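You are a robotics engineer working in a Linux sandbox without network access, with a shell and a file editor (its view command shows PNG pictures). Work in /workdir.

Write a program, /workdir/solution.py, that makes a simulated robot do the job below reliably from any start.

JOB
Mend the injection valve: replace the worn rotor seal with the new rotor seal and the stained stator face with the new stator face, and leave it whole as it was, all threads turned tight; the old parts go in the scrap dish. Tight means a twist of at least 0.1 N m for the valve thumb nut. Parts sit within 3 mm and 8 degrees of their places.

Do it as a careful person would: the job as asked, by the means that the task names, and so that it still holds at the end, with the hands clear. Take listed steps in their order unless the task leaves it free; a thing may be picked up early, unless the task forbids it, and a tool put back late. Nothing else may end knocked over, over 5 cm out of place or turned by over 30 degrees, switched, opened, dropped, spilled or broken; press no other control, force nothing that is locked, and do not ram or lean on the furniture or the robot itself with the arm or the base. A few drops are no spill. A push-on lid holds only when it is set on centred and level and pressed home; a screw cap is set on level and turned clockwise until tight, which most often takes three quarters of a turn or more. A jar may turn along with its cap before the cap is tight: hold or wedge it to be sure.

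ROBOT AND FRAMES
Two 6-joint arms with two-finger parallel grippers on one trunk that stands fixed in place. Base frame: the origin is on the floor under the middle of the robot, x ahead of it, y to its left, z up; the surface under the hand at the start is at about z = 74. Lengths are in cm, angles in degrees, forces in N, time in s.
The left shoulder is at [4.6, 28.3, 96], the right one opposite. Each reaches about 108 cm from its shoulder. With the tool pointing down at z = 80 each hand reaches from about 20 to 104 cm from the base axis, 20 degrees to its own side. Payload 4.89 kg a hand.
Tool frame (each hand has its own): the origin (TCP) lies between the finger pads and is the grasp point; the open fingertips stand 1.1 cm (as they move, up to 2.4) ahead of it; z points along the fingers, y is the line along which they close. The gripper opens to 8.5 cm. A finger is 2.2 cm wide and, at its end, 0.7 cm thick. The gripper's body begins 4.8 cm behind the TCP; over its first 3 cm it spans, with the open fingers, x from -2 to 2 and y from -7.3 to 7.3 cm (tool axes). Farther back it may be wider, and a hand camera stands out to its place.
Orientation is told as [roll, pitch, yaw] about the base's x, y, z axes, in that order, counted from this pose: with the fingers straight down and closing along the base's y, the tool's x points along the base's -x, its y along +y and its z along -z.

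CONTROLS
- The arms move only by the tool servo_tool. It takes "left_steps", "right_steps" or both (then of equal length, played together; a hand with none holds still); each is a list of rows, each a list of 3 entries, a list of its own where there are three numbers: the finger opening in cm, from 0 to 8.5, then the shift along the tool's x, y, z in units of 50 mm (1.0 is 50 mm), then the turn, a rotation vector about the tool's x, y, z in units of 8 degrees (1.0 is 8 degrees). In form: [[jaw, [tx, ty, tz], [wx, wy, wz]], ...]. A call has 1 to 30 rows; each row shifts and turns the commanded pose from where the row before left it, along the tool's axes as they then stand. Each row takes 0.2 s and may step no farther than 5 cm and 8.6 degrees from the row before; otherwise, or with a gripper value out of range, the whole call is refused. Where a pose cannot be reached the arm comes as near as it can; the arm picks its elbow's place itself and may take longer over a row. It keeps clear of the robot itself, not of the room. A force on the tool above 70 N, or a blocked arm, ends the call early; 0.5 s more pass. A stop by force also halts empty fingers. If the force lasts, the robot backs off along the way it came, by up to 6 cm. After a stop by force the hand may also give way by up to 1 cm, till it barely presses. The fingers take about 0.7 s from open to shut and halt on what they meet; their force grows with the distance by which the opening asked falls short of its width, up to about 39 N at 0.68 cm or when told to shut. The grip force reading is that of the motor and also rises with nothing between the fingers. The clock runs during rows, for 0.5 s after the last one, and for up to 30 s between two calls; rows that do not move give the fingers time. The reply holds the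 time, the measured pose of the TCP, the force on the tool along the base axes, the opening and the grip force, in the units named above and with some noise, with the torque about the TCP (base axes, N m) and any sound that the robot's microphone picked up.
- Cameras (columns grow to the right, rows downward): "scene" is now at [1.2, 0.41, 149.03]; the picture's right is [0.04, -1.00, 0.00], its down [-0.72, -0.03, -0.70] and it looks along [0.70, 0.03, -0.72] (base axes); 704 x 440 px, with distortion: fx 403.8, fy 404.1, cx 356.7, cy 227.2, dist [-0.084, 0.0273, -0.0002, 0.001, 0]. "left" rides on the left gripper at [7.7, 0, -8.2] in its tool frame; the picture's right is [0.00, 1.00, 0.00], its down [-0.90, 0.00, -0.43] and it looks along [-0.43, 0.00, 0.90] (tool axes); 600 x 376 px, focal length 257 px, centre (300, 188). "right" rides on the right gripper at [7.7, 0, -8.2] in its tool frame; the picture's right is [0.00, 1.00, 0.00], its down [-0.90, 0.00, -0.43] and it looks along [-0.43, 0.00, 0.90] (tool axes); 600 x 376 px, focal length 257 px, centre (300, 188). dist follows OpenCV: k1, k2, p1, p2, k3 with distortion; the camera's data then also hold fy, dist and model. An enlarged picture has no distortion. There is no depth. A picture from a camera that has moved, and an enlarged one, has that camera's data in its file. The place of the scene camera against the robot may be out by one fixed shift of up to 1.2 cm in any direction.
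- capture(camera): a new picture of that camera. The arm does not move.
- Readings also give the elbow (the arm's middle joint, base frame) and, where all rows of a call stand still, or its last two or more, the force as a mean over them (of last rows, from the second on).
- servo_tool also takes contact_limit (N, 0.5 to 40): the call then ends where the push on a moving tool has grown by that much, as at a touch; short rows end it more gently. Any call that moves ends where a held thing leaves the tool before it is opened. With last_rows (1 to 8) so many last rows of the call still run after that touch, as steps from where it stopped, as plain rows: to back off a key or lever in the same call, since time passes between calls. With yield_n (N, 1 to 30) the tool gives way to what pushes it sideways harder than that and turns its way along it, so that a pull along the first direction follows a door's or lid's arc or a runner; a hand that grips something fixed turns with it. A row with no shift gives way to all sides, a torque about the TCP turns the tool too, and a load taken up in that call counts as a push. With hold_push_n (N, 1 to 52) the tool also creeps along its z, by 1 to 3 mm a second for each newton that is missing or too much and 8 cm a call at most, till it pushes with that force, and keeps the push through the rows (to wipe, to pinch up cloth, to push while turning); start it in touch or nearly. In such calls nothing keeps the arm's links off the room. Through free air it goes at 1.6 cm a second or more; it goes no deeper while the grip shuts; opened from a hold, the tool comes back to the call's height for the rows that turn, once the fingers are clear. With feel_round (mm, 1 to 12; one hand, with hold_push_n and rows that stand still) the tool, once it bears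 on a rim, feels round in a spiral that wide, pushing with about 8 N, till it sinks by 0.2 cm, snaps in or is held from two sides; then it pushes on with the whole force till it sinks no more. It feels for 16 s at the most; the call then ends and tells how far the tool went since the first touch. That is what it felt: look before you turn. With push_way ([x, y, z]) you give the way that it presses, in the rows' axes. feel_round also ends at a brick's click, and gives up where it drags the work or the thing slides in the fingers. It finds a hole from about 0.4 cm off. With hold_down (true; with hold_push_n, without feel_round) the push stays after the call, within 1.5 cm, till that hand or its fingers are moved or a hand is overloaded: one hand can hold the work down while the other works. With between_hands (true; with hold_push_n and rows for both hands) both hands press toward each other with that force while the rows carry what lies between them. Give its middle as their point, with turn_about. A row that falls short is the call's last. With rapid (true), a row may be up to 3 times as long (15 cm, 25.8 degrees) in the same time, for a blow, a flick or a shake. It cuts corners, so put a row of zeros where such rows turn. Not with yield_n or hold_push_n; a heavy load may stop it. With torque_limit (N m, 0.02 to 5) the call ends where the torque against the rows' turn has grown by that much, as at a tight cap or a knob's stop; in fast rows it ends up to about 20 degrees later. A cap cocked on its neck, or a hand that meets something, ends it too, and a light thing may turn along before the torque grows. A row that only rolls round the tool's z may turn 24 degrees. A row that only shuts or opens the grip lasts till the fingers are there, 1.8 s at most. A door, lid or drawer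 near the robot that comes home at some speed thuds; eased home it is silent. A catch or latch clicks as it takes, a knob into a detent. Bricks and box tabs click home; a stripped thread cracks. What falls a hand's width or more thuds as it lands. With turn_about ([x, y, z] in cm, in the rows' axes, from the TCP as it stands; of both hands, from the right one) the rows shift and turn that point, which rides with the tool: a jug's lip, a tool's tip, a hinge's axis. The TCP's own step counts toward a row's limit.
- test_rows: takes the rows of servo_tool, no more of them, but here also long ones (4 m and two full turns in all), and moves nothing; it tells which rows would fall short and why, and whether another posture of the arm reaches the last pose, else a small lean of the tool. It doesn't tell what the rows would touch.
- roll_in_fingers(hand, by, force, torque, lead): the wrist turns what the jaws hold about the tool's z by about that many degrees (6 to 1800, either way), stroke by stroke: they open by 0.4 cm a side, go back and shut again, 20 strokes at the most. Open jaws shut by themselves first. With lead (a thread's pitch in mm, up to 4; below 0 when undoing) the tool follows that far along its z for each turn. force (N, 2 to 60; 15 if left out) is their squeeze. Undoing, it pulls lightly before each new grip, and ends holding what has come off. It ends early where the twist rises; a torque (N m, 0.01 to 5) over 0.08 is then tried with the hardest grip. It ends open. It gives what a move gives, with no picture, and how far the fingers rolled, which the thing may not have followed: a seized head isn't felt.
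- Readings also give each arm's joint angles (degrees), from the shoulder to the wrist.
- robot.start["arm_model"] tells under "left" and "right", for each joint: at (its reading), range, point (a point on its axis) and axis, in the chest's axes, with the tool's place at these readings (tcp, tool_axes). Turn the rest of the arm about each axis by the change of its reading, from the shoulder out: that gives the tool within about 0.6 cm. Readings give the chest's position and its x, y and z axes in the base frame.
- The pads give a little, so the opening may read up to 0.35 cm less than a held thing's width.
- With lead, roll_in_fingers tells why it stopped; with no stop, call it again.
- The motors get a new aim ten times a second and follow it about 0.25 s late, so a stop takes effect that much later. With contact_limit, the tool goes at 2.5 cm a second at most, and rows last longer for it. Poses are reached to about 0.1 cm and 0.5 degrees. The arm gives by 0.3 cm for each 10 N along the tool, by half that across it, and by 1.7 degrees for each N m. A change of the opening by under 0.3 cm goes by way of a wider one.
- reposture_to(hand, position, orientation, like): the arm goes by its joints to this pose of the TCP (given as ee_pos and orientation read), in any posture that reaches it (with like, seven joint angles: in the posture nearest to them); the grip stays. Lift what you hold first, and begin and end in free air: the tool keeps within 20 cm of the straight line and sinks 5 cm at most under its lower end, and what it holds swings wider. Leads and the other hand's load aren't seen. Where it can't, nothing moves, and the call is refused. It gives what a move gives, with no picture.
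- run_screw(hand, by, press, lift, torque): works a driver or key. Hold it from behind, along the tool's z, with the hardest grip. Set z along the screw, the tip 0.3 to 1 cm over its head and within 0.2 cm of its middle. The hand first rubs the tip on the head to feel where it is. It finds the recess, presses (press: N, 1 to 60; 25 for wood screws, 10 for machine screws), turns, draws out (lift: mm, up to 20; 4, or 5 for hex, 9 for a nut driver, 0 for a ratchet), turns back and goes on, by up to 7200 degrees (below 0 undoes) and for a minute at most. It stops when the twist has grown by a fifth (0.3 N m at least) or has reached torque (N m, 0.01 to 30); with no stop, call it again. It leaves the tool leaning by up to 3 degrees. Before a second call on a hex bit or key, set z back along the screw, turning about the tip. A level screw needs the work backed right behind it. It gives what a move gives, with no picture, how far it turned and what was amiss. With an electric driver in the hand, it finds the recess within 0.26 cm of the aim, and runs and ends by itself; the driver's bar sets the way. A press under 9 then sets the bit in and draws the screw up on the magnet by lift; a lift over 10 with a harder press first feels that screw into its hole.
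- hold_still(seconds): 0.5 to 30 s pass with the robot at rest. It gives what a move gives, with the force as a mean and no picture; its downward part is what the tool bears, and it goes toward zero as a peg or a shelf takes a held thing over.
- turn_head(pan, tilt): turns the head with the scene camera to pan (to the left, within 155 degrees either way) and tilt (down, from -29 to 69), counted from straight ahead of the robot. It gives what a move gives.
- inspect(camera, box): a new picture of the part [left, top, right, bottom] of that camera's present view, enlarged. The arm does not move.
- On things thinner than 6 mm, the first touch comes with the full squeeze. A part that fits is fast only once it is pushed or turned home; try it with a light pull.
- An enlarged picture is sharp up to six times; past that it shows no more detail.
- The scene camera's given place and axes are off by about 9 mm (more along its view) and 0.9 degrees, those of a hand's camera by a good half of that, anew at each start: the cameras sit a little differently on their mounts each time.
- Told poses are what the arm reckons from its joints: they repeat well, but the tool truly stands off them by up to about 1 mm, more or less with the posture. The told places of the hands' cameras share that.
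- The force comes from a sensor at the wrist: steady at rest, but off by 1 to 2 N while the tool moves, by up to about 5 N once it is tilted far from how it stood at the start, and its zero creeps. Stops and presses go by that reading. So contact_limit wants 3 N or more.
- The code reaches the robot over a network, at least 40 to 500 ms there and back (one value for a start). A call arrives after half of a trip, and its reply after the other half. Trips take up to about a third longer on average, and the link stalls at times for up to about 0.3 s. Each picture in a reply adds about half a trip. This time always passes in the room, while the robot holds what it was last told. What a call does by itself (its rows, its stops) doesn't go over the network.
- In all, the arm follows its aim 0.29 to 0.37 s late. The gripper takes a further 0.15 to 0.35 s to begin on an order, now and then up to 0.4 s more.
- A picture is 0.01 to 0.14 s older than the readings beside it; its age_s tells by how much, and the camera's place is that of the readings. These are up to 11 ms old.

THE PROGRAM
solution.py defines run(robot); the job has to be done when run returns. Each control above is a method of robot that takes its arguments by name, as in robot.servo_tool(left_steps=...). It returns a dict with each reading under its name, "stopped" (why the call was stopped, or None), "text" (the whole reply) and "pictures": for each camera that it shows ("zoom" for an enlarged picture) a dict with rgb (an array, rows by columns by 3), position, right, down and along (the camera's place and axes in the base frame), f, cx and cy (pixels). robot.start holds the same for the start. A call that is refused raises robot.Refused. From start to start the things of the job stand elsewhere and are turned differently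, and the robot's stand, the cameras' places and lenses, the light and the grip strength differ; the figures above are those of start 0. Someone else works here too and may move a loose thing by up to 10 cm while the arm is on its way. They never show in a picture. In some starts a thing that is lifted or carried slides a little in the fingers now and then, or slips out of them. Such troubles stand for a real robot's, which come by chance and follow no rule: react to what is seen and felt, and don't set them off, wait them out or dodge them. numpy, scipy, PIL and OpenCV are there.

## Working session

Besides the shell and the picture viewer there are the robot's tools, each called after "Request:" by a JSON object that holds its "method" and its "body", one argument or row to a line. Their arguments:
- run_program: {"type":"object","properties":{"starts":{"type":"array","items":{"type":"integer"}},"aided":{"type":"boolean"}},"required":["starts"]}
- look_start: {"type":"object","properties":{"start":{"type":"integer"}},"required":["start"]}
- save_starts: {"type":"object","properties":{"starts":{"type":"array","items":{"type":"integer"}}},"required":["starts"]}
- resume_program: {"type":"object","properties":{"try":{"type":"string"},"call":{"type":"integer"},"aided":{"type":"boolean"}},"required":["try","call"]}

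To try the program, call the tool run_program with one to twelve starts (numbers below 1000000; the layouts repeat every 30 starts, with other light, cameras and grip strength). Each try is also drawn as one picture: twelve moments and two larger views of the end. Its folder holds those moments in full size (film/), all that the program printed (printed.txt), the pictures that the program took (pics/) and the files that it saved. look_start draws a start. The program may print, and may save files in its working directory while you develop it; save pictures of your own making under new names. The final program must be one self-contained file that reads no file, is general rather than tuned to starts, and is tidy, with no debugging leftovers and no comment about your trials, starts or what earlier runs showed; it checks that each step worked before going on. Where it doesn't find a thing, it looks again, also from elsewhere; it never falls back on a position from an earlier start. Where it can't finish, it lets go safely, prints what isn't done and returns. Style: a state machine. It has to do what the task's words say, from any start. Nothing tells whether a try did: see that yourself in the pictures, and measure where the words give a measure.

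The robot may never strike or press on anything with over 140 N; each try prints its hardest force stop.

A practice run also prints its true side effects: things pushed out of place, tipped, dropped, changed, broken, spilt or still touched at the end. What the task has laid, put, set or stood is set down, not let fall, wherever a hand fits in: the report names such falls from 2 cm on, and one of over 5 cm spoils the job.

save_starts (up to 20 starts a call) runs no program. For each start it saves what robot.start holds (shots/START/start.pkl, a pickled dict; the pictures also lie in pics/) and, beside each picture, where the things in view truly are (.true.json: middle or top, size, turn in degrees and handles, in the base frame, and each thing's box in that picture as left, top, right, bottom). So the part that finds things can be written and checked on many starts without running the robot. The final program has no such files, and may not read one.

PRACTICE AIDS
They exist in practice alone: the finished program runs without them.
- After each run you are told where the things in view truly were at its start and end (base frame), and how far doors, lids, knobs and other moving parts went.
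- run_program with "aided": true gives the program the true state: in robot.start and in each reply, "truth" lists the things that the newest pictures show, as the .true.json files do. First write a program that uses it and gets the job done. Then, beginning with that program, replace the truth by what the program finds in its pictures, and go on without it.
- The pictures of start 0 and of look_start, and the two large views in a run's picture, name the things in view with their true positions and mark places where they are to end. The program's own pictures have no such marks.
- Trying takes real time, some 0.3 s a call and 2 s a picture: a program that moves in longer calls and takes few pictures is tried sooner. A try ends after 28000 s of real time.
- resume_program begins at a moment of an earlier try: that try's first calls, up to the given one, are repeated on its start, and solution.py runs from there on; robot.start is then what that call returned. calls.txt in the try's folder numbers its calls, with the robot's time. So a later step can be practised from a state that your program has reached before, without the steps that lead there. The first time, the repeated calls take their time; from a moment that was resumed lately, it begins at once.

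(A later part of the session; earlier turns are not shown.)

```bash
cd /workdir; sed -n 1,420p src/f_job.py
```

```text
# ---------------------------------------------------------------- the job

TIGHT = 0.19            # twist to which the nuts are turned, N m
TIGHT_ENOUGH = 0.13     # where the fingers slip before that
ALL_YAWS = np.arange(0, 360, 7.5)
STROKE = 300.0
GRASP_SLACK = 1.6       # how much wider than a part the fingers come down over it
SPIRAL = [np.zeros(3)] + [0.2 * heading(a) for a in range(0, 360, 90)] + [0.33 * heading(a) for a in range(45, 360, 90)]
TRIES = 12              # setbacks allowed on one step


def grasp_height(shape):
    """Height of the TCP over the top of an upright part that it holds."""
    return shape.finger_gap + fingertip(2 * shape.radius) - shape.height


class Mender:
    """The state machine. Each state is a method that returns the next state."""

    def __init__(self, robot):
        self.robot = robot
        self.left, self.right = self.arms = [Arm(robot, side) for side in ("left", "right")]
        self.arm = self.part = self.goal = None
        self.valve = self.tray = self.dish = self.scene = None
        self.scene_fix = np.zeros(6)
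        self.floor = TABLE_HEIGHT + TRAY_THICKNESS
        self.setbacks = {}

        face_seat = upright([0, 0, -STATOR.height])
        seal_seat = upright([0, 0, BODY_TOP + NEW_SEAL.height])
        self.nuts = [Part(f"{which} thumb nut", NUT, upright([side * STUD_OFFSET, 0, NUT.height]), "valve")
                     for which, side in (("first", 1), ("second", -1))]
        self.stator = Part("stator", STATOR, upright([0, 0, 0]), "valve")
        self.old_face = Part("stained stator face", OLD_FACE, face_seat, "valve")
        self.old_seal = Part("worn rotor seal", OLD_SEAL, seal_seat, "valve")
        self.new_seal = Part("new rotor seal", NEW_SEAL, seal_seat, "loose")
        self.new_face = Part("new stator face", NEW_FACE, face_seat, "loose")
        self.parts = [*self.nuts, self.stator, self.old_face, self.old_seal, self.new_seal, self.new_face]
        self.steps = ([(part, "loose") for part in (*self.nuts, self.stator)]
                      + [(part, "dish") for part in (self.old_face, self.old_seal)]
                      + [(part, "valve") for part in (self.new_seal, self.new_face, self.stator, *self.nuts)])

    def run(self):
        state = self.survey
        while state:
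            log("STATE", state.__name__, self.part and self.part.name, self.arm and self.arm.side)  #DBG
            try:
                state = state()
            except (Setback, self.robot.Refused) as trouble:
                state = self.after_setback(trouble)
            except Hopeless as trouble:
                state = self.give_up(trouble)

    # ------------------------------------------------------------ what is where

    @property
    def cruise(self):
        """TCP height at which the hand and its load clear the valve."""
        return self.floor - TRAY_FLOOR + NUT.height + 3.6

    def seat_of(self, part, arm):
        return arm.valve @ part.seat

    def ground(self, point):
        """Height of what a part lying here rests on."""
        if Block(self.valve, 0, np.divide(PLATE_SIZE, 2)).level_distance(point) < 0:
            return self.valve.p[2] + PLATE_TOP
        if Block(self.dish, 0, np.divide(DISH_SIZE, 2)).level_distance(point) < 0:
            return self.floor + DISH_FLOOR
        if Block(self.tray, 0, np.divide(TRAY_SIZE, 2)).level_distance(point) < 0:
            return self.floor
        return self.floor - TRAY_THICKNESS

    def blocks(self, but=None):
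        """Everything that the hand must keep clear of."""
        z = self.valve.p[2]
        blocks = [Block(self.valve, z + BODY_TOP, rounding=3.0),
                  Block(self.valve, z + COLLAR_TOP, rounding=4.0),
                  Block(self.valve, z + PLATE_TOP, np.divide(PLATE_SIZE, 2))]
        blocks += [Block(self.valve @ nut.seat, z + STUD_TIP, rounding=0.4) for nut in self.nuts]
        blocks += walls(self.dish, DISH_SIZE, 0.8, self.floor + DISH_RIM)
        blocks += walls(self.tray, TRAY_SIZE, 0.6, self.floor + 0.4)
        for behind in np.arange(1.0, 14.0, 1.5):            # the leaflet leans back behind the tray
            blocks.append(Block(self.tray @ upright([0, -(TRAY_SIZE[1] / 2 + behind + 10), 0]),
                                self.floor + 1.75 * behind, (35, 10)))
        for part in self.parts:
            pose = self.valve @ part.seat if part.where == "valve" else part.pose
            if part is not but and part.where != "hand" and pose:
                blocks.append(Block(pose, pose.p[2], rounding=part.shape.radius))
        return blocks

    def on_bench(self, points, margin=12.0):
        """Whether points lie on or near the tray, and in front of the leaflet."""
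        local = (points - self.tray.p) @ self.tray.R
        return ((np.abs(local[..., 0]) < TRAY_SIZE[0] / 2 + margin)
                & (local[..., 1] < TRAY_SIZE[1] / 2 + margin) & (local[..., 1] > -TRAY_SIZE[1] / 2 - 1))

    def behind_valve(self, view, points):
        """Whether the valve's column stands between the camera and these points."""
        rays = points - view.eye
        top = max((self.valve.p[2] + NUT.height + 0.3 - view.eye[2]) / rays[..., 2].mean(), 0)
        along = ((self.valve.p - view.eye)[:2] * rays[..., :2]).sum(-1) / (rays[..., :2] ** 2).sum(-1)
        nearest = view.eye + np.clip(along, top, 1)[..., None] * rays
        return np.linalg.norm((nearest - self.valve.p)[..., :2], axis=-1) < 3.5

    # ------------------------------------------------------------ shared moves

    def park(self, arm):
        if not arm.parked:
            arm.travel(tool_down([42, np.copysign(45, arm.base[1]), 103], 0), self.cruise, OPEN)
            arm.parked = True

    def use(self, arm):
        """Make this the working arm, with the other one out of the way."""
        for other in self.arms:
            if other is not arm:
                self.park(other)
        self.arm = arm
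        return arm

    def serves(self, arm, place, part):
        """Whether the arm can work at the valve, at the dish or at a point of the bench."""
        if isinstance(place, str):
            if place == "loose":
                return True
            if place == "valve":
                return arm.ceiling(self.seat_of(part, arm).p) >= self.cruise
            return arm.ceiling(self.dish_spot(part)) >= self.floor + 9
        return arm.ceiling(place) >= self.floor + 7

    def choose_arm(self, part, goal):
        """An arm that reaches the part, and its goal too if there is one that does."""
        source = "valve" if part.where == "valve" else part.pose.p
        able = [arm for arm in self.arms if self.serves(arm, source, part)]
        if not able:
            raise Hopeless(f"the {part.name} is out of reach")
        return max(able, key=lambda arm: (self.serves(arm, goal, part),
                                          arm.ceiling(self.valve.p) + 4 * (arm is self.arm)))

    def best_tool(self, arm, point, opening, part, liked, yaws=ALL_YAWS):
        """The pose at this point, fingers down, with the most room round the hand, and that room."""
        blocks, hand = self.blocks(part), hand_points(opening)
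        tools = [tool_down(point, yaw) for yaw in yaws]
        rated = [(clearance(tool, hand, blocks), tool) for tool in tools if arm.reaches(tool)]
        return max(rated, key=lambda item: item[0] - 0.002 * abs(wrap(yaw_of(item[1]) - liked)),
                   default=(-9.0, None))

    def scene_view(self, point, half):
        return enlarged(self.robot, "scene", View(self.scene, self.scene_fix), point, half, self.scene_fix)

    def tray_views(self):
        return [self.scene_view(self.tray.place([side * 17, 0, 0]), 23) for side in (1, -1)]

    def look_for(self, arm, shape, guess, half, freedoms=SLIDE, rises=(0.0,)):
        """The shape's pose near a guess in a new picture of the hand's camera, or None."""
        view = arm.zoom(guess.p, shape.radius + half + 0.3)
        for pose, share, marks in spot(view, shape, guess, half, rises, freedoms):
            like = top_likeness(view, shape, pose)
            log("  look", np.round(pose.p, 2), "off", np.round(pose.p - guess.p, 2), "spin %.1f tilt %.1f share %.2f marks %.2f like %.2f" % (pose.spin, pose.tilt, share, marks, like))  #DBG
            if share > 0.42 and like > 0.3 and (marks > 0.12 or not shape.marks or shape.mark_shade < 0):
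                return pose
        return None

    def seated(self, arm, part):
        """The part's pose if the camera shows it in its place on the valve, else None."""
        seat = self.seat_of(part, arm)
        pose = self.look_for(arm, part.shape, seat, 0.8, LOOSE if part.shape.radius > 2 else SLIDE)
        if pose and apart(pose.p, seat.p) < 0.22 and abs(pose.p[2] - seat.p[2]) < 0.2 and pose.tilt < 3:
            return pose
        return None

    def grasp(self, arm, part, pose):
        """Shut the fingers on the part and make sure that it is between them."""
        arm.set_jaw(0)
        if abs(arm.opening - 2 * part.shape.radius + 0.08) > 0.3:
            found = arm.opening
            arm.set_jaw(2 * part.shape.radius + GRASP_SLACK)
            raise Setback(f"the fingers shut to {found:.1f} cm on the {part.name}")
        part.grip = arm.tool.inverse() @ pose
        part.grip.p[1] = 0.0
        arm.load = part

    # ------------------------------------------------------------ states: finding the job

    def survey(self):
        """Find tray, valve and dish with the scene camera."""
        for arm in self.arms:
            self.park(arm)
        pan, tilt = self.robot.start["head pan, tilt"]
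        for pan_by, tilt_by in ((0, 0), (-pan, 0), (20, 3), (-20, 3), (0, 12), (0, -12)):
            if pan_by or tilt_by:
                self.robot.turn_head(pan=pan + pan_by, tilt=tilt + tilt_by)
            self.scene = pictured(self.robot.capture(camera="scene"))["pictures"]["scene"]
            if self.find_bench():
                return self.calibrate_hands
        raise Hopeless("the valve, its tray and the scrap dish were not all found")

    def find_bench(self):
        whole = View(self.scene)
        outlines = [outline(whole, patch, self.floor) for patch in patches(is_blue(whole.image), 3000)]
        trays = [pose for pose, size in outlines if np.abs(size - TRAY_SIZE).max() < 7]
        if not trays:
            return False
        self.tray = trays[0]
        valves, dishes = [], []
        for view in [self.scene_view(self.tray.p, 18)] + self.tray_views():
            dishes += self.dishes_in(view)
        view = self.scene_view(self.tray.p, 36)
        level = upright(at_height(self.tray.p, self.floor - TRAY_FLOOR + NUT.height), self.tray.spin)
        for _, nut in sightings(view, NUT, level, np.divide(TRAY_SIZE, 2), self.on_bench):
            guess = upright(nut - NUT.height * UP)
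            valves += spot(self.scene_view(guess.p, 6), STATOR, guess, 3.5, (-1.0, 0.0, 1.0))[:1]
        log("  bench", self.tray.p, self.tray.spin, [(v[0].p, v[0].spin, v[1:]) for v in valves], [d.p for d in dishes])  #DBG
        valves = [found for found in valves if found[1] > 0.45 and found[2] > 0.1]
        if not valves or not dishes:
            return False
        pose = max(valves, key=lambda found: found[1] + found[2])[0]
        eye = whole.eye
        point = eye + (pose.p - eye) * (self.floor - TRAY_FLOOR - eye[2]) / (pose.p[2] - eye[2])
        self.valve, self.dish = upright(point, pose.spin % 180), dishes[0]
        return True

    def dishes_in(self, view):
        found = [outline(view, patch, self.floor + DISH_RIM - 0.3) for patch in patches(is_red(view.image), 1500)]
        return [pose for pose, size in found if np.abs(size - DISH_SIZE).max() < 1.8]

    def calibrate_hands(self):
        """Find each hand camera's true mount, and with it the valve's exact pose."""
        for arm in sorted(self.arms, key=lambda arm: arm.ceiling(self.valve.p)):
            if arm.valve is None:
                self.calibrate_hand(self.use(arm))
        return self.next_step

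    def calibrate_hand(self, arm):
        valve, sights = self.valve, []
        for ahead, aside, rise, wrist in ((-2, 0, 10, 0), (-1, 4, 6.5, 0), (-1, -4, 6.5, 0), (0, 0, 5.5, -90),
                                          (0, 0, 7.5, -155), (0, 0, 5.5, 100)):
            point = arm.within_reach(valve.p + turn(UP, arm.plane(valve.p)) @ [ahead, aside, rise])
            arm.travel(tool_down(point, arm.plane(point) + wrist), self.cruise, OPEN)
            sights += self.sight_stator(arm, valve, 2.0 if sights else 4.5)
            if sights:
                valve = upright(at_height(sights[0][1].p, valve.p[2]))
        sights = max(([sight for sight in sights if abs(wrap(sight[1].spin - spin, 180)) < 6]
                      for spin in range(0, 180, 2)), key=len)
        if len(sights) < 4:
            raise Setback(f"the {arm.side} camera did not see the stator well")
        fix, valve, miss = calibrate(sights, STATOR, valve.p[2])
        if miss > 0.03:
            raise Setback(f"the views of the {arm.side} camera do not agree")
        if arm.ceiling(valve.p) > self.cruise - 0.5:
            nut = min((valve.place(nut.seat.p) for nut in self.nuts), key=lambda p: apart(p, arm.base))
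            valve = upright(at_height(valve.p, self.feel_top(arm, nut) - NUT.height), valve.spin)
            arm.set_jaw(OPEN)
            for yaw in (valve.spin - 90, valve.spin + 90):      # as close as a held part is seen
                tool = tool_down(valve.p + 1.5 * UP, yaw)
                if arm.reaches(tool):
                    arm.travel(tool, valve.p[2] + 4)
                    sights += [sight for sight in self.sight_stator(arm, valve, 2.0)
                               if abs(wrap(sight[1].spin - valve.spin, 180)) < 6]
            fix, valve, _ = calibrate(sights, STATOR, valve.p[2])
        arm.fix, arm.valve = fix, upright(valve.p, valve.spin % 180)
        log("  fix", np.round(fix[:3], 2), np.round(np.degrees(fix[3:]), 2), np.round(valve.p, 2), valve.spin, miss)  #DBG
        self.adopt(arm.valve)

    def sight_stator(self, arm, guess, half):
        """One sight of the stator for the calibration, in a list that is empty if it was not seen."""
        view = arm.zoom(guess.p, STATOR.radius + half)
        pose, share, marks = spot(view, STATOR, guess, half, np.arange(-2.4, 2.5, 0.6), LOOSE)[0]
        log("  calib", np.round(pose.p, 2), "%.1f %.1f %.2f %.2f" % (pose.spin, pose.tilt, share, marks))  #DBG
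        if share < 0.65 or marks < 0.12 or pose.tilt > 6:
            return []
        return [(view, pose, *find_edges(view, STATOR, pose, 0.05)[:2])]

    def feel_top(self, arm, top):
        """The height of a nut's top, from a touch of the shut fingers near where it is expected."""
        touch = tool_down(top + fingertip(0) * UP, yaw_of(arm.aim))
        arm.travel(raised(touch, 1.2), self.cruise, 0)
        if not arm.feel(raised(touch, -1.2), 3, 0.1):
            raise Setback("no thumb nut was felt")
        z = arm.tool.p[2] - fingertip(0)
        arm.move(raised(arm.aim, 1.2))
        return z

    def adopt(self, valve):
        """Take over the valve's exact pose, and shift what the scene camera showed along with it."""
        shift = valve.p - self.valve.p
        self.scene_fix[:3] += Arm.camera_of(self.scene).R.T @ shift
        self.tray, self.dish = (Pose(pose.p + shift, pose.R) for pose in (self.tray, self.dish))
        self.valve, self.floor = valve, valve.p[2] + TRAY_FLOOR

    # ------------------------------------------------------------ states: deciding

    def next_step(self):
        while self.steps and self.steps[0][0].where == self.steps[0][1]:
            self.steps.pop(0)
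        if not self.steps:
            return self.finish
        self.part, self.goal = self.steps[0]
        if self.part.where == "hand":
            return self.deliver
        if self.part.where != "valve":
            return self.pick_up if self.part.pose else self.search
        self.use(self.choose_arm(self.part, self.goal))
        return self.unscrew if self.part.shape is NUT else self.lift_off

    def deliver(self):
        if self.goal == "loose" or not self.serves(self.arm, self.goal, self.part):
            return self.lay_aside
        return self.discard if self.goal == "dish" else self.fit

    def after_setback(self, trouble):
        log("SETBACK", trouble)  #DBG
        print("setback:", trouble)
        count = self.setbacks[len(self.steps)] = self.setbacks.get(len(self.steps), 0) + 1
        if count > TRIES:
            return self.give_up(trouble)
        for arm in self.arms:
            arm.reading = self.robot.hold_still(seconds=0.5)
            arm.aim = arm.tool
        if isinstance(trouble, Dropped):
            part, self.arm.load = self.arm.load, None
            part.where, part.pose = "loose", None
            for a in self.arms: a.capture()  #DBG
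            self.arm.travel(raised(self.arm.aim, 6), self.cruise, OPEN); self.arm.capture()  #DBG
            self.park(self.arm); self.tray_views()  #DBG
            return None  #DBG
        if self.valve is None:
            return self.survey
        return self.calibrate_hands

    # ------------------------------------------------------------ states: taking apart

    def over_nut(self, arm, nut, wrist, rise):
        point = self.seat_of(nut, arm).p + (grasp_height(NUT) + rise) * UP
        return tool_down(point, arm.plane(point) + wrist)

    def unscrew(self):
        """Turn the nut anticlockwise stroke by stroke until a light pull lifts it."""
        arm, nut = self.arm, self.part
        arm.travel(self.over_nut(arm, nut, -STROKE / 2, 2.8), self.cruise, 2 * NUT.radius + 1.0)
        if not self.look_for(arm, NUT, self.seat_of(nut, arm), 0.8):
            raise Setback(f"the {nut.name} is not seen on its stud")
        rise = 0.0
        arm.settle(self.over_nut(arm, nut, -STROKE / 2, 2.0))
        if arm.feel(self.over_nut(arm, nut, -STROKE / 2, rise), 8):
            raise Setback(f"the fingers met something at the {nut.name}")
        for _ in range(16):
            self.grasp(arm, nut, raised(self.seat_of(nut, arm), rise))
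            arm.play(arm.roll_rows(-STROKE))
            rise += NUT_PITCH * STROKE / 360
            before = arm.tool.p[2]
            arm.play(arm.rows_to(raised(arm.aim, 0.55), 0.3) + arm.jaw_rows(0, 2))
            if arm.tool.p[2] - before > 0.33:
                break
            arm.load = None
            arm.play(arm.rows_to(self.over_nut(arm, nut, STROKE / 2, rise), 0.6))
            arm.play(arm.jaw_rows(2 * NUT.radius + 0.9) + arm.roll_rows(STROKE))
        else:
            raise Hopeless(f"the {nut.name} does not come off")
        nut.where = "hand"
        arm.move(Pose(at_height(arm.aim.p, self.cruise), arm.aim.R), 0.5)
        return self.deliver

    def stud_free_yaws(self, arm, part):
        """The seal sits between the studs, so the fingers must close across them."""
        if part.shape.radius > STUD_OFFSET:
            return None
        return [arm.valve.spin, arm.valve.spin + 180]

    def lift_off(self):
        """Take the topmost part and draw it up off the studs."""
        arm, part = self.arm, self.part
        if self.goal == "dish" and part is self.old_face:
            self.look_at_dish()
        seat, opening = self.seat_of(part, arm), 2 * part.shape.radius + GRASP_SLACK
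        yaws = self.stud_free_yaws(arm, part) or [arm.valve.spin - 90]
        tool = min((tool_down(seat.p + grasp_height(part.shape) * UP, yaw) for yaw in yaws),
                   key=lambda tool: abs(arm.wrist(tool)))
        arm.travel(Pose(at_height(tool.p, self.cruise), tool.R), self.cruise, opening)
        pose = self.seated(arm, part)
        if not pose:
            raise Setback(f"the {part.name} is not seen on the valve")
        if part is self.old_seal:
            self.new_seal.seat = upright(part.seat.p, pose.spin - arm.valve.spin)
        arm.settle(raised(tool, part.shape.height + 0.3))
        if arm.feel(tool, 8):
            raise Setback(f"the fingers met something at the {part.name}")
        self.grasp(arm, part, upright(seat.p, pose.spin if part is self.old_seal else seat.spin))
        part.where = "hand"
        if arm.feel(Pose(at_height(arm.aim.p, self.cruise), arm.aim.R), 20):
            raise Setback(f"the {part.name} sticks")
        return self.deliver

    # ------------------------------------------------------------ states: setting down

    def holding(self, part, point, yaw):
        """The tool pose, at this yaw, that has the held part level with its top at the point."""
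        spin = (tool_down(point, yaw) @ part.grip).spin
        return upright(point, spin) @ part.grip.inverse()

    def set_down(self, arm, part, point, yaw):
        """Lower the held part until it stands with its top at the point, and let go."""
        tool = self.holding(part, point, yaw)
        arm.travel(raised(tool, 3.0), self.cruise)
        touched = arm.feel(raised(tool, 0.5), 5) or arm.feel(raised(tool, -0.9), 3, 0.12)
        if not touched or arm.tool.p[2] > tool.p[2] + 0.9:
            arm.move(raised(tool, 3.0))
            raise Setback(f"the {part.name} did not come to stand")
        part.pose = upright(point, (arm.tool @ part.grip).spin)
        part.where = "loose"
        arm.let_go()
        arm.move(raised(arm.aim, min(6.0, arm.ceiling(arm.aim.p) - arm.aim.p[2])))

    def lay_aside(self):
        """Stand the held part on a clear piece of the tray."""
        arm, part = self.arm, self.part
        shape, step = part.shape, 0.5
        clear = False
        for view in [arm.capture()] + self.tray_views():
            image, points = view.flattened(self.tray, np.divide(TRAY_SIZE, 2), step)
```

```bash
cd /workdir; sed -n 421,900p src/f_job.py
```

```text
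            clear |= is_blue(image) & view.shows(points)
        clear = cv2.morphologyEx(clear.astype(np.uint8), cv2.MORPH_CLOSE, np.ones((2, 2), np.uint8))
        for block in self.blocks(part):
            clear[block.level_distance(points) < 0] = 0
        room = cv2.distanceTransform(np.pad(clear, 1), cv2.DIST_L2, 5)[1:-1, 1:-1] * step - shape.radius
        away = np.linalg.norm((points - self.valve.p)[..., :2], axis=-1)
        behind = np.maximum(0, (points - self.valve.p)[..., 0])
        merit = 6 * np.minimum(room, 3.5) - away - 2 * behind
        takers = [other for other in self.arms if self.serves(other, self.goal, part)]
        for pixel, _ in peaks(np.where(room > 1.0, merit, -999).astype(np.float32) + 200, 2, 400):
            point = at_height(points[pixel], self.floor + shape.height)
            if room[pixel] <= 1.0:
                break
            if all(self.serves(other, point + 3 * heading(bearing(point - other.base)), part)
                   for other in ([arm] if arm in takers else [arm] + takers[:1])):
                space, tool = self.best_tool(arm, point + grasp_height(shape) * UP, 2 * shape.radius + GRASP_SLACK,
                                             part, yaw_of(arm.aim))
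                if space > 0.8:
                    self.set_down(arm, part, point, yaw_of(tool))
                    return self.next_step
        raise Setback(f"no room for the {part.name}")

    def look_at_dish(self):
        arm = self.use(max(self.arms, key=lambda arm: arm.ceiling(self.dish.p)))
        point = arm.within_reach(at_height(self.dish.p, self.cruise + 2))
        arm.travel(tool_down(point, arm.plane(point)), self.cruise, OPEN)
        found = self.dishes_in(arm.capture()) or [pose for view in self.tray_views() for pose in self.dishes_in(view)]
        if not found:
            raise Setback("the scrap dish is not seen")
        log("  dish", found[0].p, found[0].spin, "was", self.dish.p)  #DBG
        self.dish = found[0]

    def dish_spot(self, part):
        along = -1.4 if part is self.old_face else 4.0
        return at_height(self.dish.place([along, 0, 0]), self.floor + DISH_FLOOR + part.shape.height)

    def discard(self):
        """Set the old part down in the scrap dish."""
        arm, part = self.arm, self.part
        point = self.dish_spot(part)
        space, tool = self.best_tool(arm, point + grasp_height(part.shape) * UP, 2 * part.shape.radius + 1.0,
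                                     part, yaw_of(arm.aim))
        log("  space", space)  #DBG
        self.set_down(arm, part, point, yaw_of(tool))
        self.look_for(arm, part.shape, part.pose, 1.5)
        part.where = "dish"
        return self.next_step

    # ------------------------------------------------------------ states: fetching

    def search(self):
        """Look over the bench for a loose part, from the head and then from the hands."""
        part = self.part
        area = upright(at_height(self.tray.p, self.floor + part.shape.height), self.tray.spin)

        def best_in(view):
            found = sightings(view, part.shape, area, np.divide(TRAY_SIZE, 2) + 12,
                              lambda points: self.on_bench(points) & ~self.behind_valve(view, points))
            log("  sightings", [(round(s, 2), np.round(p, 1)) for s, p in found])  #DBG
            return found

        views = self.tray_views()
        found = [item for view in views for item in best_in(view)]
        if part is self.new_seal and self.new_face.pose is None:
            level = upright(at_height(self.tray.p, self.floor + NEW_FACE.height), self.tray.spin)
            faces = [item for view in views for item in sightings(view, NEW_FACE, level, np.divide(TRAY_SIZE, 2) + 12, self.on_bench)
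                     if apart(item[1], self.stator.pose.p) > 3 and item[0] > 1.3]
            if faces:
                self.new_face.pose = upright(max(faces, key=lambda item: item[0])[1])
        for along, across in ((14, 0), (-14, 0), (20, 10), (-20, 10), (0, -6)):
            if found and max(score for score, _ in found) > 1.4:
                break
            point = at_height(self.tray.place([along, across, 0]), self.cruise + 8)
            arm = self.use(max(self.arms, key=lambda arm: arm.ceiling(point)))
            arm.travel(tool_down(arm.within_reach(point), 0), self.cruise, OPEN)
            found += best_in(arm.capture())
        if not found:
            raise Setback(f"the {part.name} is not seen")
        part.pose = upright(max(found, key=lambda item: item[0])[1])
        return self.pick_up

    def fitting_seats(self, arm, part, grip):
        """The turns of the part's seat that the arm can bring it to with this grip, best first."""
        seat = self.seat_of(part, arm)
        turns = [0.0] if part is self.stator else np.arange(0, 360, part.shape.period)
        seats = [seat @ upright(STILL, spin) for spin in turns]
        seats = [seat for seat in seats if abs(arm.wrist(seat @ grip.inverse())) <= WRIST_RANGE]
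        if part.shape.radius < STUD_OFFSET:     # the fingers have to pass between the studs
            return [seat for seat in seats if abs(wrap(yaw_of(seat @ grip.inverse()) - arm.valve.spin, 180)) < 22]
        return seats

    def plan_grasp(self, arm, part, liked):
        """A tool pose and an opening with which the fingers have room round a loose part."""
        point = part.pose.p + grasp_height(part.shape) * UP
        fresh = [yaw for yaw in ALL_YAWS if all(abs(wrap(yaw - bad, 180)) > 20 for bad in part.bad_yaws)]
        fitting = fresh
        if self.goal == "valve" and part.shape is not NUT:
            fitting = [yaw for yaw in fresh if all(
                self.fitting_seats(arm, part, tool_down(point, yaw + slack).inverse() @ part.pose)
                for slack in (-6, 6))]
        for yaws, slack, needed in ((fitting, GRASP_SLACK, 0.6), (fitting, 0.9, 0.3), (fresh, 0.9, 0.3),
                                    (ALL_YAWS, 0.6, 0.0)):
            opening = 2 * part.shape.radius + slack
            room, tool = self.best_tool(arm, point, opening, part, liked, yaws)
            log("  room", slack, round(room, 2), tool and yaw_of(tool))  #DBG
            if room >= needed:
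                return tool, opening
        raise Setback(f"the fingers have no room round the {part.name}")

    def look_closely(self, arm, part, half):
        """Correct a loose part's pose by the hand's camera; returns how far it was out."""
        guess = upright(at_height(part.pose.p, self.ground(part.pose.p) + part.shape.height), part.pose.spin)
        part.pose = self.look_for(arm, part.shape, guess, half)
        if part.pose is None:
            raise Setback(f"the {part.name} is not where it was")
        if apart(part.pose.p, guess.p) > 1.0:
            part.bad_yaws.clear()
        return apart(part.pose.p, guess.p)

    def pick_up(self):
        """Look at a loose part from above, then from close by, and take it."""
        part, shape = self.part, self.part.shape
        arm = self.use(self.choose_arm(part, self.goal))
        beside_valve = apart(part.pose.p, self.valve.p) < 17
        height = self.cruise if beside_valve else self.floor + 9
        over = arm.within_reach(at_height(part.pose.p, height))
        looking = max((tool_down(over, arm.plane(over) + wrist) for wrist in (0, -75, 75, -150, 150)),
                      key=lambda tool: min(apart((tool @ arm.mount).p, self.valve.p), apart(over, self.valve.p), 12))
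        arm.travel(looking, self.cruise, OPEN)
        self.look_closely(arm, part, 4.0)
        for _ in range(3):
            tool, opening = self.plan_grasp(arm, part, yaw_of(arm.aim))
            arm.travel(raised(tool, shape.height + 1.5), height, opening)
            arm.settle(raised(tool, shape.height + 0.3), 0.08)
            if self.look_closely(arm, part, 2.0) < 0.35:
                break
        else:
            raise Setback(f"the {part.name} does not keep its place")
        if arm.feel(Pose(at_height(part.pose.p, tool.p[2]), tool.R), 5, 0.3):
            part.bad_yaws.append(yaw_of(tool))
            arm.move(raised(tool, shape.height + 1.5))
            raise Setback(f"the fingers met something at the {part.name}")
        self.grasp(arm, part, part.pose)
        part.where = "hand"
        part.bad_yaws.clear()
        self.measure_grip(arm, part, False)  #DBG
        return self.deliver

    # ------------------------------------------------------------ states: building up

    def measure_grip(self, arm, part, use=True):
        """See how the part sits in the fingers now."""
        shape = part.shape
        view = arm.zoom((arm.tool @ part.grip).p, shape.radius + 1.0)
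        tool = arm.tool_in(view)
        guess = tool @ part.grip
        for name, freedoms in (("loose", LOOSE), ("level", LEVEL), ("slide", SLIDE)):  #DBG
            pose, share, marks = spot(view, shape, guess, 0.8, (0.0,), freedoms)[0]  #DBG
            log("  grip", name, np.round((tool.inverse() @ pose).p - part.grip.p, 2), "spin %.1f tilt %.1f share %.2f marks %.2f" % (wrap(pose.spin - guess.spin, shape.period), pose.tilt, share, marks), np.round(pose.p, 2))  #DBG
        if not use: return  #DBG
        pose, share, marks = spot(view, shape, guess, 0.8, (0.0,), LOOSE if shape.radius > 2 else SLIDE)[0]
        if share < 0.42:
            raise Setback(f"the {part.name} is not seen well in the fingers")
        spin = guess.spin + wrap(pose.spin - guess.spin, shape.period) if shape.marks else guess.spin
        pose.R = pose.R @ turn(UP, spin - pose.spin)
        part.grip = tool.inverse() @ pose

    def ease_down(self, arm, part, seat, mouth, lowest):
        """Lower the held part into a fit that begins `mouth` over its seat, giving way at each touch.

        Returns how far over its seat it has come to rest.
        """
        def rise():
            return (arm.tool @ part.grip).p[2] - seat.p[2]

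        stalls = 0
        while stalls < 3:
            before = rise()
            entered = lowest + 0.8 < before < mouth - 0.5
            target = lowest + 0.6 if entered else mouth - 0.7 if before > lowest + 0.8 else lowest - 0.5
            touched = arm.feel(raised(arm.aim, target - before), 5, 0.35 if entered else 0.12)
            if rise() < lowest + 0.12 and (touched or rise() < lowest - 0.3):
                break
            stalls = stalls + 1 if before - rise() < 0.04 else 0
        log("  eased to", round(rise(), 2))  #DBG
        return rise()

    def fit(self):
        """Bring the held part over its studs or peg and lower it into its place."""
        arm, part, shape = self.arm, self.part, self.part.shape
        seat = self.seat_of(part, arm)
        if shape is NUT:
            seats = [upright(seat.p, (self.over_nut(arm, part, STROKE / 2, 0) @ part.grip).spin)]
        else:
            seats = self.fitting_seats(arm, part, part.grip)
        if not seats:
            return self.lay_aside
        seat = min(seats, key=lambda seat: abs(arm.wrist(seat @ part.grip.inverse())))
        mouth = (PEG_TIP if shape is NEW_SEAL else STUD_TIP) + shape.height - part.seat.p[2]
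        above = STUD_TIP + shape.height - part.seat.p[2] + 0.5
        arm.travel(raised(seat @ part.grip.inverse(), above), self.cruise)
        self.measure_grip(arm, part)
        tool = seat @ part.grip.inverse()
        if shape is NEW_SEAL:
            arm.settle(raised(tool, above), 0.1)
            if arm.feel(raised(tool, mouth + 0.6), 5):
                raise Setback(f"the {part.name} met a stud")
        lowest = NUT_THREAD if shape is NUT else 0.0
        for shift in SPIRAL:
            arm.settle(raised(Pose(tool.p + shift, tool.R), mouth + 0.3))
            rise = self.ease_down(arm, part, seat, mouth, lowest)
            if rise < lowest + 0.25:
                break
            arm.move(raised(arm.aim, mouth + 0.3 - rise))
        else:
            arm.move(raised(tool, above))
            raise Setback(f"the {part.name} does not go into its place")
        if shape is NUT:
            return self.screw_on
        arm.let_go()
        arm.move(Pose(at_height(arm.aim.p, self.cruise), arm.aim.R), 2.0)
        if not self.seated(arm, part):
            raise Hopeless(f"the {part.name} is not seen in its place")
        part.where = "valve"
        return self.next_step

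    def regrip(self, arm, nut, rise):
        """Let go of the nut, turn the wrist back and take it again; returns the moment's zero."""
        arm.load = None
        arm.play(arm.jaw_rows(2 * NUT.radius + 0.9) + arm.roll_rows(arm.wrist(arm.aim) - STROKE / 2))
        arm.settle(self.over_nut(arm, nut, STROKE / 2, rise), 0.08)
        zero = arm.steady_twist()
        self.grasp(arm, nut, raised(self.seat_of(nut, arm), rise))
        return zero

    def tighten(self, arm, zero):
        """Turn on in small steps; True if the twist shows that the nut is tight."""
        twists = []
        while len(twists) < 18 and max(twists, default=0) < TIGHT:
            arm.play(arm.roll_rows(5) + arm.jaw_rows(0, 2))
            twists.append(arm.read("moment")[2] - zero)
        log("  twists", np.round(twists, 2))  #DBG
        return max(twists) >= TIGHT or sorted(twists)[-3] >= TIGHT_ENOUGH

    def screw_on(self):
        """Turn the nut clockwise, stroke by stroke, until it is tight."""
        arm, nut = self.arm, self.part
        rise, zero, snug = NUT_THREAD, 0.0, False
        for _ in range(16):
            if not snug:
                arm.play(arm.rows_to(raised(arm.aim, -0.12), 0.3))
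                before = arm.wrist(arm.aim)
                snug = arm.play(arm.roll_rows(STROKE), torque_limit=0.12)
                rise = max(rise - NUT_PITCH * (before - arm.wrist(arm.aim)) / 360, 0.0)
                log("  screw", round(rise, 2), snug, arm.read("moment"))  #DBG
            elif self.tighten(arm, zero):
                break
            else:
                snug = False
            zero = self.regrip(arm, nut, rise)
        else:
            raise Hopeless(f"the {nut.name} does not come tight")
        arm.let_go(0.9)
        nut.where = "valve"
        seat = self.seat_of(nut, arm)
        arm.move(raised(arm.aim, 2.3), 2.0)
        rise = self.feel_top(arm, seat.p) - seat.p[2]
        log("  nut stands at", round(rise, 2))  #DBG
        if rise > 0.2:
            raise Hopeless(f"the {nut.name} binds short of its seat")
        return self.next_step

    # ------------------------------------------------------------ states: ending

    def finish(self):
        for arm in self.arms:
            self.park(arm)
        print("The valve is mended.")

    def give_up(self, trouble):
        print("Not finished:", trouble)
        log("GIVE UP", trouble)  #DBG


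def run(robot):
    Mender(robot).run()
```

```bash
cd /workdir; ls runs; ls runs/014_start4 runs/014_start4/pics | tail -30; tail -25 runs/014_start4/log.txt; cat dev/u.py dev/base.py
```

```text
002_start0
003_start0
004_start0
005_start0
006_start0
007_start1
007_start10
007_start12
007_start4
007_start7
007_start8
008_start0
008_start4
008_start8
009_start0
009_start4
009_start8
010_start8
011_start8
012_start0
013_start0
014_start1
014_start10
014_start11
014_start12
014_start2
014_start3
014_start4
014_start5
014_start6
014_start7
014_start8
014_start9
306_zoom.json
306_zoom.png
318_zoom.json
318_zoom.png
321_zoom.json
321_zoom.png
325_zoom.json
325_zoom.png
328_zoom.json
328_zoom.png
332_zoom.json
332_zoom.png
345_zoom.json
345_zoom.png
347_zoom.json
347_zoom.png
351_zoom.json
351_zoom.png
354_zoom.json
354_zoom.png
359_left.json
359_left.png
360_right.json
360_right.png
363_left.json
363_left.png
365_zoom.json
365_zoom.png
366_zoom.json
366_zoom.png
    .l t452 n3  [81.51, 4.99, 91.02] [-0.2, -0.1, -23.1] e [-0.03  0.    0.05] F [-0.6, 0.8, -0.7] Mz 0.0 w 6.79
  look [81.47  4.95 85.54] off [ 0.01 -0.    0.07] spin 89.4 tilt 0.5 share 0.95 marks 0.39 like 0.89
STATE next_step stator left
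STATE pick_up first thumb nut left
    .l t453 n4  [71.06, 4.6, 90.98] [-0.3, 0.1, -19.5] e [-0.07 -0.04  0.01] F [-0.3, 0.6, -0.5] Mz 0.02 w 8.53
  look [71.16  4.53 76.47] off [ 0.03 -0.11  0.  ] spin 30.6 tilt 0.0 share 0.97 marks 0.00 like 1.00
  room 1.6 1.2 -22.499999999999986
    .l t455 n1  [71.22, 4.46, 91.02] [0.1, 0.5, -22.2] e [ 0.06 -0.07  0.05] F [-0.7, 0.9, -0.5] Mz 0.02 w 3.56
    .l t456 n4  [71.16, 4.49, 80.87] [-0.1, -0.1, -22.2] e [-0.   -0.04 -0.  ] F [-0.8, 1.0, -0.1] Mz 0.01 w 3.56
    .l t457 n1  [71.15, 4.53, 79.69] [-0.1, -0.1, -22.2] e [-0.01 -0.    0.02] F [-0.4, 0.7, 0.2] Mz 0.01 w 3.56
  look [71.2   4.51 76.47] off [ 0.03 -0.02  0.  ] spin 30.6 tilt 0.0 share 0.82 marks 0.00 like 0.99
    .l t460 n8 c5 [71.18, 4.51, 77.46] [-0.1, -0.1, -22.2] e [-0.02 -0.   -0.01] F [-0.5, 1.3, 0.2] Mz 0.02 w 3.56
    .l t461 n1  [71.19, 4.51, 77.47] [-0.1, -0.1, -22.7] e [-0.01 -0.   -0.  ] F [-0.4, 0.4, -0.3] Mz 0.02 w 1.95
      TRUE valve thumb nut [71.2, 4.5, 75.6] 150.0 1
  grip loose [ 0.07 -0.03 -0.07] spin -0.0 tilt 0.7 share 0.97 marks 0.00 [71.12  4.47 76.53]
  grip level [ 0.06 -0.03 -0.05] spin -0.0 tilt 0.0 share 0.97 marks 0.00 [71.13  4.46 76.51]
  grip slide [ 0.01 -0.03  0.  ] spin 1.2 tilt 0.0 share 0.95 marks 0.00 [71.18  4.44 76.45]
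STATE deliver first thumb nut left
STATE fit first thumb nut left
    .l t463 n5  [71.16, 4.53, 90.91] [-0.1, 0.0, -22.7] e [-0.04  0.02 -0.06] F [-0.3, 0.3, -0.8] Mz 0.01 w 1.95
    .l t465 n6  [71.14, 4.52, 90.96] [0.0, -0.1, 102.3] e [-0.05  0.    0.01] F [-0.5, 0.6, -0.2] Mz 0.01 w 0.0 heard: thud stopped in row 6 (left hand): the held thing left the tool; the commanded pose is now the measured one
SETBACK the first thumb nut slipped out
      TRUE valve thumb nut [70.3, 6.1, 75.5] -104.0 180
    .l t469 n3  [71.11, 4.52, 96.95] [-0.1, 0.0, 102.3] e [-0.03  0.   -0.01] F [-0.9, 0.5, -0.8] Mz 0.0 w 8.49
    .l t473 n17  [42.06, 44.97, 103.05] [-0.1, -0.2, 0.1] e [ 0.06 -0.03  0.05] F [-0.3, 0.6, -1.2] Mz -0.02 w 8.49
import json, glob, pickle, time
exec(''.join(open(f).read() for f in sorted(glob.glob('/workdir/src/[a-c]_*.py'))))
def load(f):
    d=json.load(open(f.replace('.png','.json'))); d={k:(np.array(v) if isinstance(v,list) else v) for k,v in d.items()}
    d['rgb']=cv2.imread(f)[:,:,::-1].copy(); return d
def tile(ims,cols,out='/tmp/m.png'):
    h=max(i.shape[0] for i in ims); w=max(i.shape[1] for i in ims); M=np.zeros((h*((len(ims)+cols-1)//cols),w*cols,3),np.uint8)
    for k,i in enumerate(ims): M[k//cols*h:k//cols*h+i.shape[0],k%cols*w:k%cols*w+i.shape[1]]=np.clip(i,0,255)
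    cv2.imwrite(out,M[:,:,::-1])
def draw(v,shape,pose,im=None,col=(255,0,255)):
    im=np.ascontiguousarray(v.image.astype(np.uint8)) if im is None else im
    for x,y,z,r,_,_ in shape.circles:
        for u in v.project(pose.place([x,y,z]+r*heading(np.arange(0,360,10.)))): cv2.circle(im,(int(u[0]),int(u[1])),1,col,-1)
    return im
import numpy as np, pickle, time
from scipy.spatial.transform import Rotation as Rot
R0=np.diag([-1.,1,-1])
def down(yaw): return Rot.from_euler('z',yaw,degrees=True).as_matrix()@R0
class B:
    def __init__(s,robot):
        s.r=robot; s.last=robot.start; s.jaw={h:8.5 for h in('left','right')}; s.log=[]
    def call(s,name,**k):
        t=time.time(); r=getattr(s.r,name)(**k)
        if 'left_ee_pos' in r: s.last=r
        s.dt=time.time()-t
        return r
    def pose(s,h):
        return np.array(s.last[h+'_ee_pos']), Rot.from_euler('xyz',s.last[h+'_orientation'],degrees=True).as_matrix()@R0
    def rows(s,h,p1,R1,jaw,step=3.,ang=8.):
        p0,R=s.pose(h); rv=Rot.from_matrix(R.T@R1).as_rotvec()
        n=max(1,int(np.ceil(max(np.linalg.norm(p1-p0)/step,np.degrees(np.linalg.norm(rv))/ang))))
        rows=[]; d=(p1-p0)/n
        for i in range(n):
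            rows.append([jaw,list(R.T@d/5),list(np.degrees(rv)/n/8)]); R=R@Rot.from_rotvec(rv/n).as_matrix()
        return rows
    def go(s,h,p,yaw,jaw=None,step=3.,**k):
        if jaw is not None: s.jaw[h]=jaw
        rows=s.rows(h,np.array(p,float),down(yaw) if np.isscalar(yaw) else yaw,s.jaw[h],step)
        for i in range(0,len(rows),30): r=s.call('servo_tool',**{h+'_steps':rows[i:i+30]},**k)
        s.show(h,'go %s'%np.round(p,2),r); return r
    def grip(s,h,jaw,n=1):
        s.jaw[h]=jaw
        r=s.call('servo_tool',**{h+'_steps':[[jaw,[0,0,0],[0,0,0]]]*n}); s.show(h,'grip %s'%jaw,r); return r
    def show(s,h,tag,r):
        extra=[l for l in r['text'].split('\n') if not l.startswith(('left_','right_','chest','head','time','left joints','right joints','stopped'))]
        print(tag,'t',r['time'],'(%.1f)'%s.dt,r[h+'_ee_pos'],r[h+'_orientation'],'F',r[h+'_contact_force'],'M',r[h+'_moment'],'w',r[h+'_grip_width'],r[h+'_grip_force'],(r['stopped'] or '')[:60],extra or '')
    def truth(s,r,*names):
        for t in r.get('truth',[]):
            if not names or any(n in t['name'] for n in names): print('    T',t['name'],t.get('centre'),t.get('yaw'),t.get('tilt'),t.get('foot_top_z'))

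    def zoom(s,h,box=(200,170,400,295)):
        return s.call('inspect',camera=h,box=list(box))
    def go2(s,h,p,yaw,**k):
        s.go(h,p,yaw,**k)
        for i in range(3):
            e=np.array(p)-s.pose(h)[0]
            if np.linalg.norm(e[:2])<0.05: break
            s.go(h,s.pose(h)[0]+0.7*e,yaw)
```

```bash
cd /workdir; tail -25 runs/014_start7/log.txt; ls runs/014_start7/pics | tail -14; tail -12 runs/014_start7/calls.txt | cut -c1-300; cat shots/4/pics/*scene*.true.json | head -120
```

```text
      TRUE valve stator [71.6, -10.0, 84.5] -90.0 0
  look [ 71.65 -10.01  85.47] off [ 0.05  0.02 -0.  ] spin 89.9 tilt 0.0 share 0.99 marks 0.37 like 0.92
STATE next_step stator right
STATE pick_up first thumb nut right
    .r t536 n4  [61.37, -15.9, 90.96] [0.2, -0.1, 12.5] e [-0.03 -0.03 -0.01] F [0.6, 0.8, -0.2] Mz -0.01 w 8.51
  look [ 61.39 -15.75  76.47] off [-0.01  0.12  0.  ] spin 28.1 tilt 0.0 share 1.00 marks 0.00 like 1.00
  room 1.6 1.2 15.000000000000014
    .r t538 n1  [61.4, -15.75, 90.97] [0.1, 0.1, 14.8] e [ 0.01 -0.    0.  ] F [-0.1, 0.7, -0.5] Mz -0.01 w 3.64
    .r t540 n4  [61.39, -15.74, 80.96] [0.1, 0.1, 14.8] e [-0.    0.01  0.09] F [0.1, 0.5, -0.1] Mz 0.01 w 3.64
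    .r t541 n1  [61.38, -15.74, 79.71] [0.1, 0.1, 14.8] e [-0.01  0.01  0.04] F [0.2, 0.4, -0.1] Mz 0.01 w 3.64
  look [ 61.41 -15.71  76.47] off [0.01 0.03 0.  ] spin 28.1 tilt 0.0 share 1.00 marks 0.00 like 0.99
    .r t543 n8 c5 [61.38, -15.73, 77.5] [0.1, 0.1, 14.8] e [-0.03 -0.02  0.03] F [0.1, 0.5, 0.0] Mz 0.01 w 3.64
    .r t545 n1  [61.36, -15.72, 77.5] [-0.3, 0.2, 15.3] e [-0.05 -0.01  0.03] F [0.2, 0.7, -0.1] Mz -0.01 w 2.0
      TRUE valve thumb nut [61.3, -15.6, 75.6] 149.0 0
  grip loose [ 0.21  0.12 -0.13] spin 0.0 tilt 4.8 share 0.82 marks 0.00 [ 61.22 -15.67  76.59]
  grip level [ 0.07  0.11 -0.05] spin 0.5 tilt 0.5 share 1.00 marks 0.00 [ 61.35 -15.65  76.51]
  grip slide [ 0.04  0.12 -0.  ] spin 0.9 tilt 0.5 share 1.00 marks 0.00 [ 61.39 -15.64  76.46]
STATE deliver first thumb nut right
STATE fit first thumb nut right
    .r t547 n5  [61.34, -15.72, 90.96] [-0.3, 0.2, 15.3] e [-0.07 -0.01 -0.01] F [0.0, 0.5, -1.0] Mz -0.01 w 2.0
    .r t549 n5  [61.35, -15.69, 90.95] [0.1, 0.0, 125.7] e [-0.04  0.03 -0.02] F [0.4, 0.8, -0.4] Mz -0.02 w 0.0 heard: thud stopped in row 5 (right hand): the held thing left the tool; the commanded pose is now the measured one
SETBACK the first thumb nut slipped out
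      TRUE valve thumb nut [64.2, -8.6, 75.6] -102.0 86
    .r t552 n3  [61.32, -15.7, 96.96] [-0.1, 0.1, 125.7] e [-0.02 -0.01  0.01] F [0.1, 0.0, -0.9] Mz -0.02 w 8.51
    .r t556 n16  [41.99, -44.99, 103.14] [0.0, -0.2, -0.1] e [-0.01  0.01  0.14] F [0.2, 0.7, -0.4] Mz -0.01 w 8.51
430_zoom.json
430_zoom.png
433_zoom.json
433_zoom.png
438_left.json
438_left.png
439_right.json
439_right.png
441_right.json
441_right.png
443_zoom.json
443_zoom.png
444_zoom.json
444_zoom.png
389 544.7 s inspect
390 546.6 s servo_tool
391 548.6 s servo_tool
392 549.7 s hold_still
393 550.8 s hold_still
394 550.9 s capture
395 551.1 s capture
396 552.4 s servo_tool
397 552.5 s capture
398 556.4 s servo_tool
399 556.5 s inspect
400 556.7 s inspect
{"time_s": 0.0, "things": [{"name": "new rotor seal", "centre": [73.4, 26.9, 75.2], "size": [2.8, 2.8, 1.3], "yaw": 45.0, "tilt": 0, "foot_top_z": [74.6, 75.9], "box": [303, 233, 313, 242]}, {"name": "new stator face", "centre": [72.1, 34.3, 75.6], "size": [5.8, 5.8, 2.0], "yaw": -163.0, "tilt": 0, "foot_top_z": [74.6, 76.6], "box": [271, 228, 292, 247]}, {"name": "valve stator", "centre": [81.5, 5.0, 84.5], "size": [5.8, 5.8, 1.9], "yaw": -90.0, "tilt": 0, "foot_top_z": [83.6, 85.5], "box": [375, 194, 396, 211]}, {"name": "valve thumb nut", "centre": [81.5, 7.1, 86.4], "size": [2.0, 2.0, 1.9], "yaw": -90.0, "tilt": 0, "foot_top_z": [85.5, 87.4], "box": [374, 192, 381, 201]}, {"name": "valve thumb nut", "centre": [81.5, 2.9, 86.4], "size": [2.0, 2.0, 1.9], "yaw": -90.0, "tilt": 0, "foot_top_z": [85.5, 87.4], "box": [389, 193, 396, 202]}, {"name": "stained stator face", "centre": [81.5, 5.0, 82.6], "size": [5.8, 5.8, 2.0], "yaw": -90.0, "tilt": 0, "foot_top_z": [81.6, 83.6], "box": [375, 207, 395, 217]}, {"name": "scrap dish", "top": [86.0, -14.5, 75.0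], "size": [14.4, 10.4], "yaw": -90.0}]}
```

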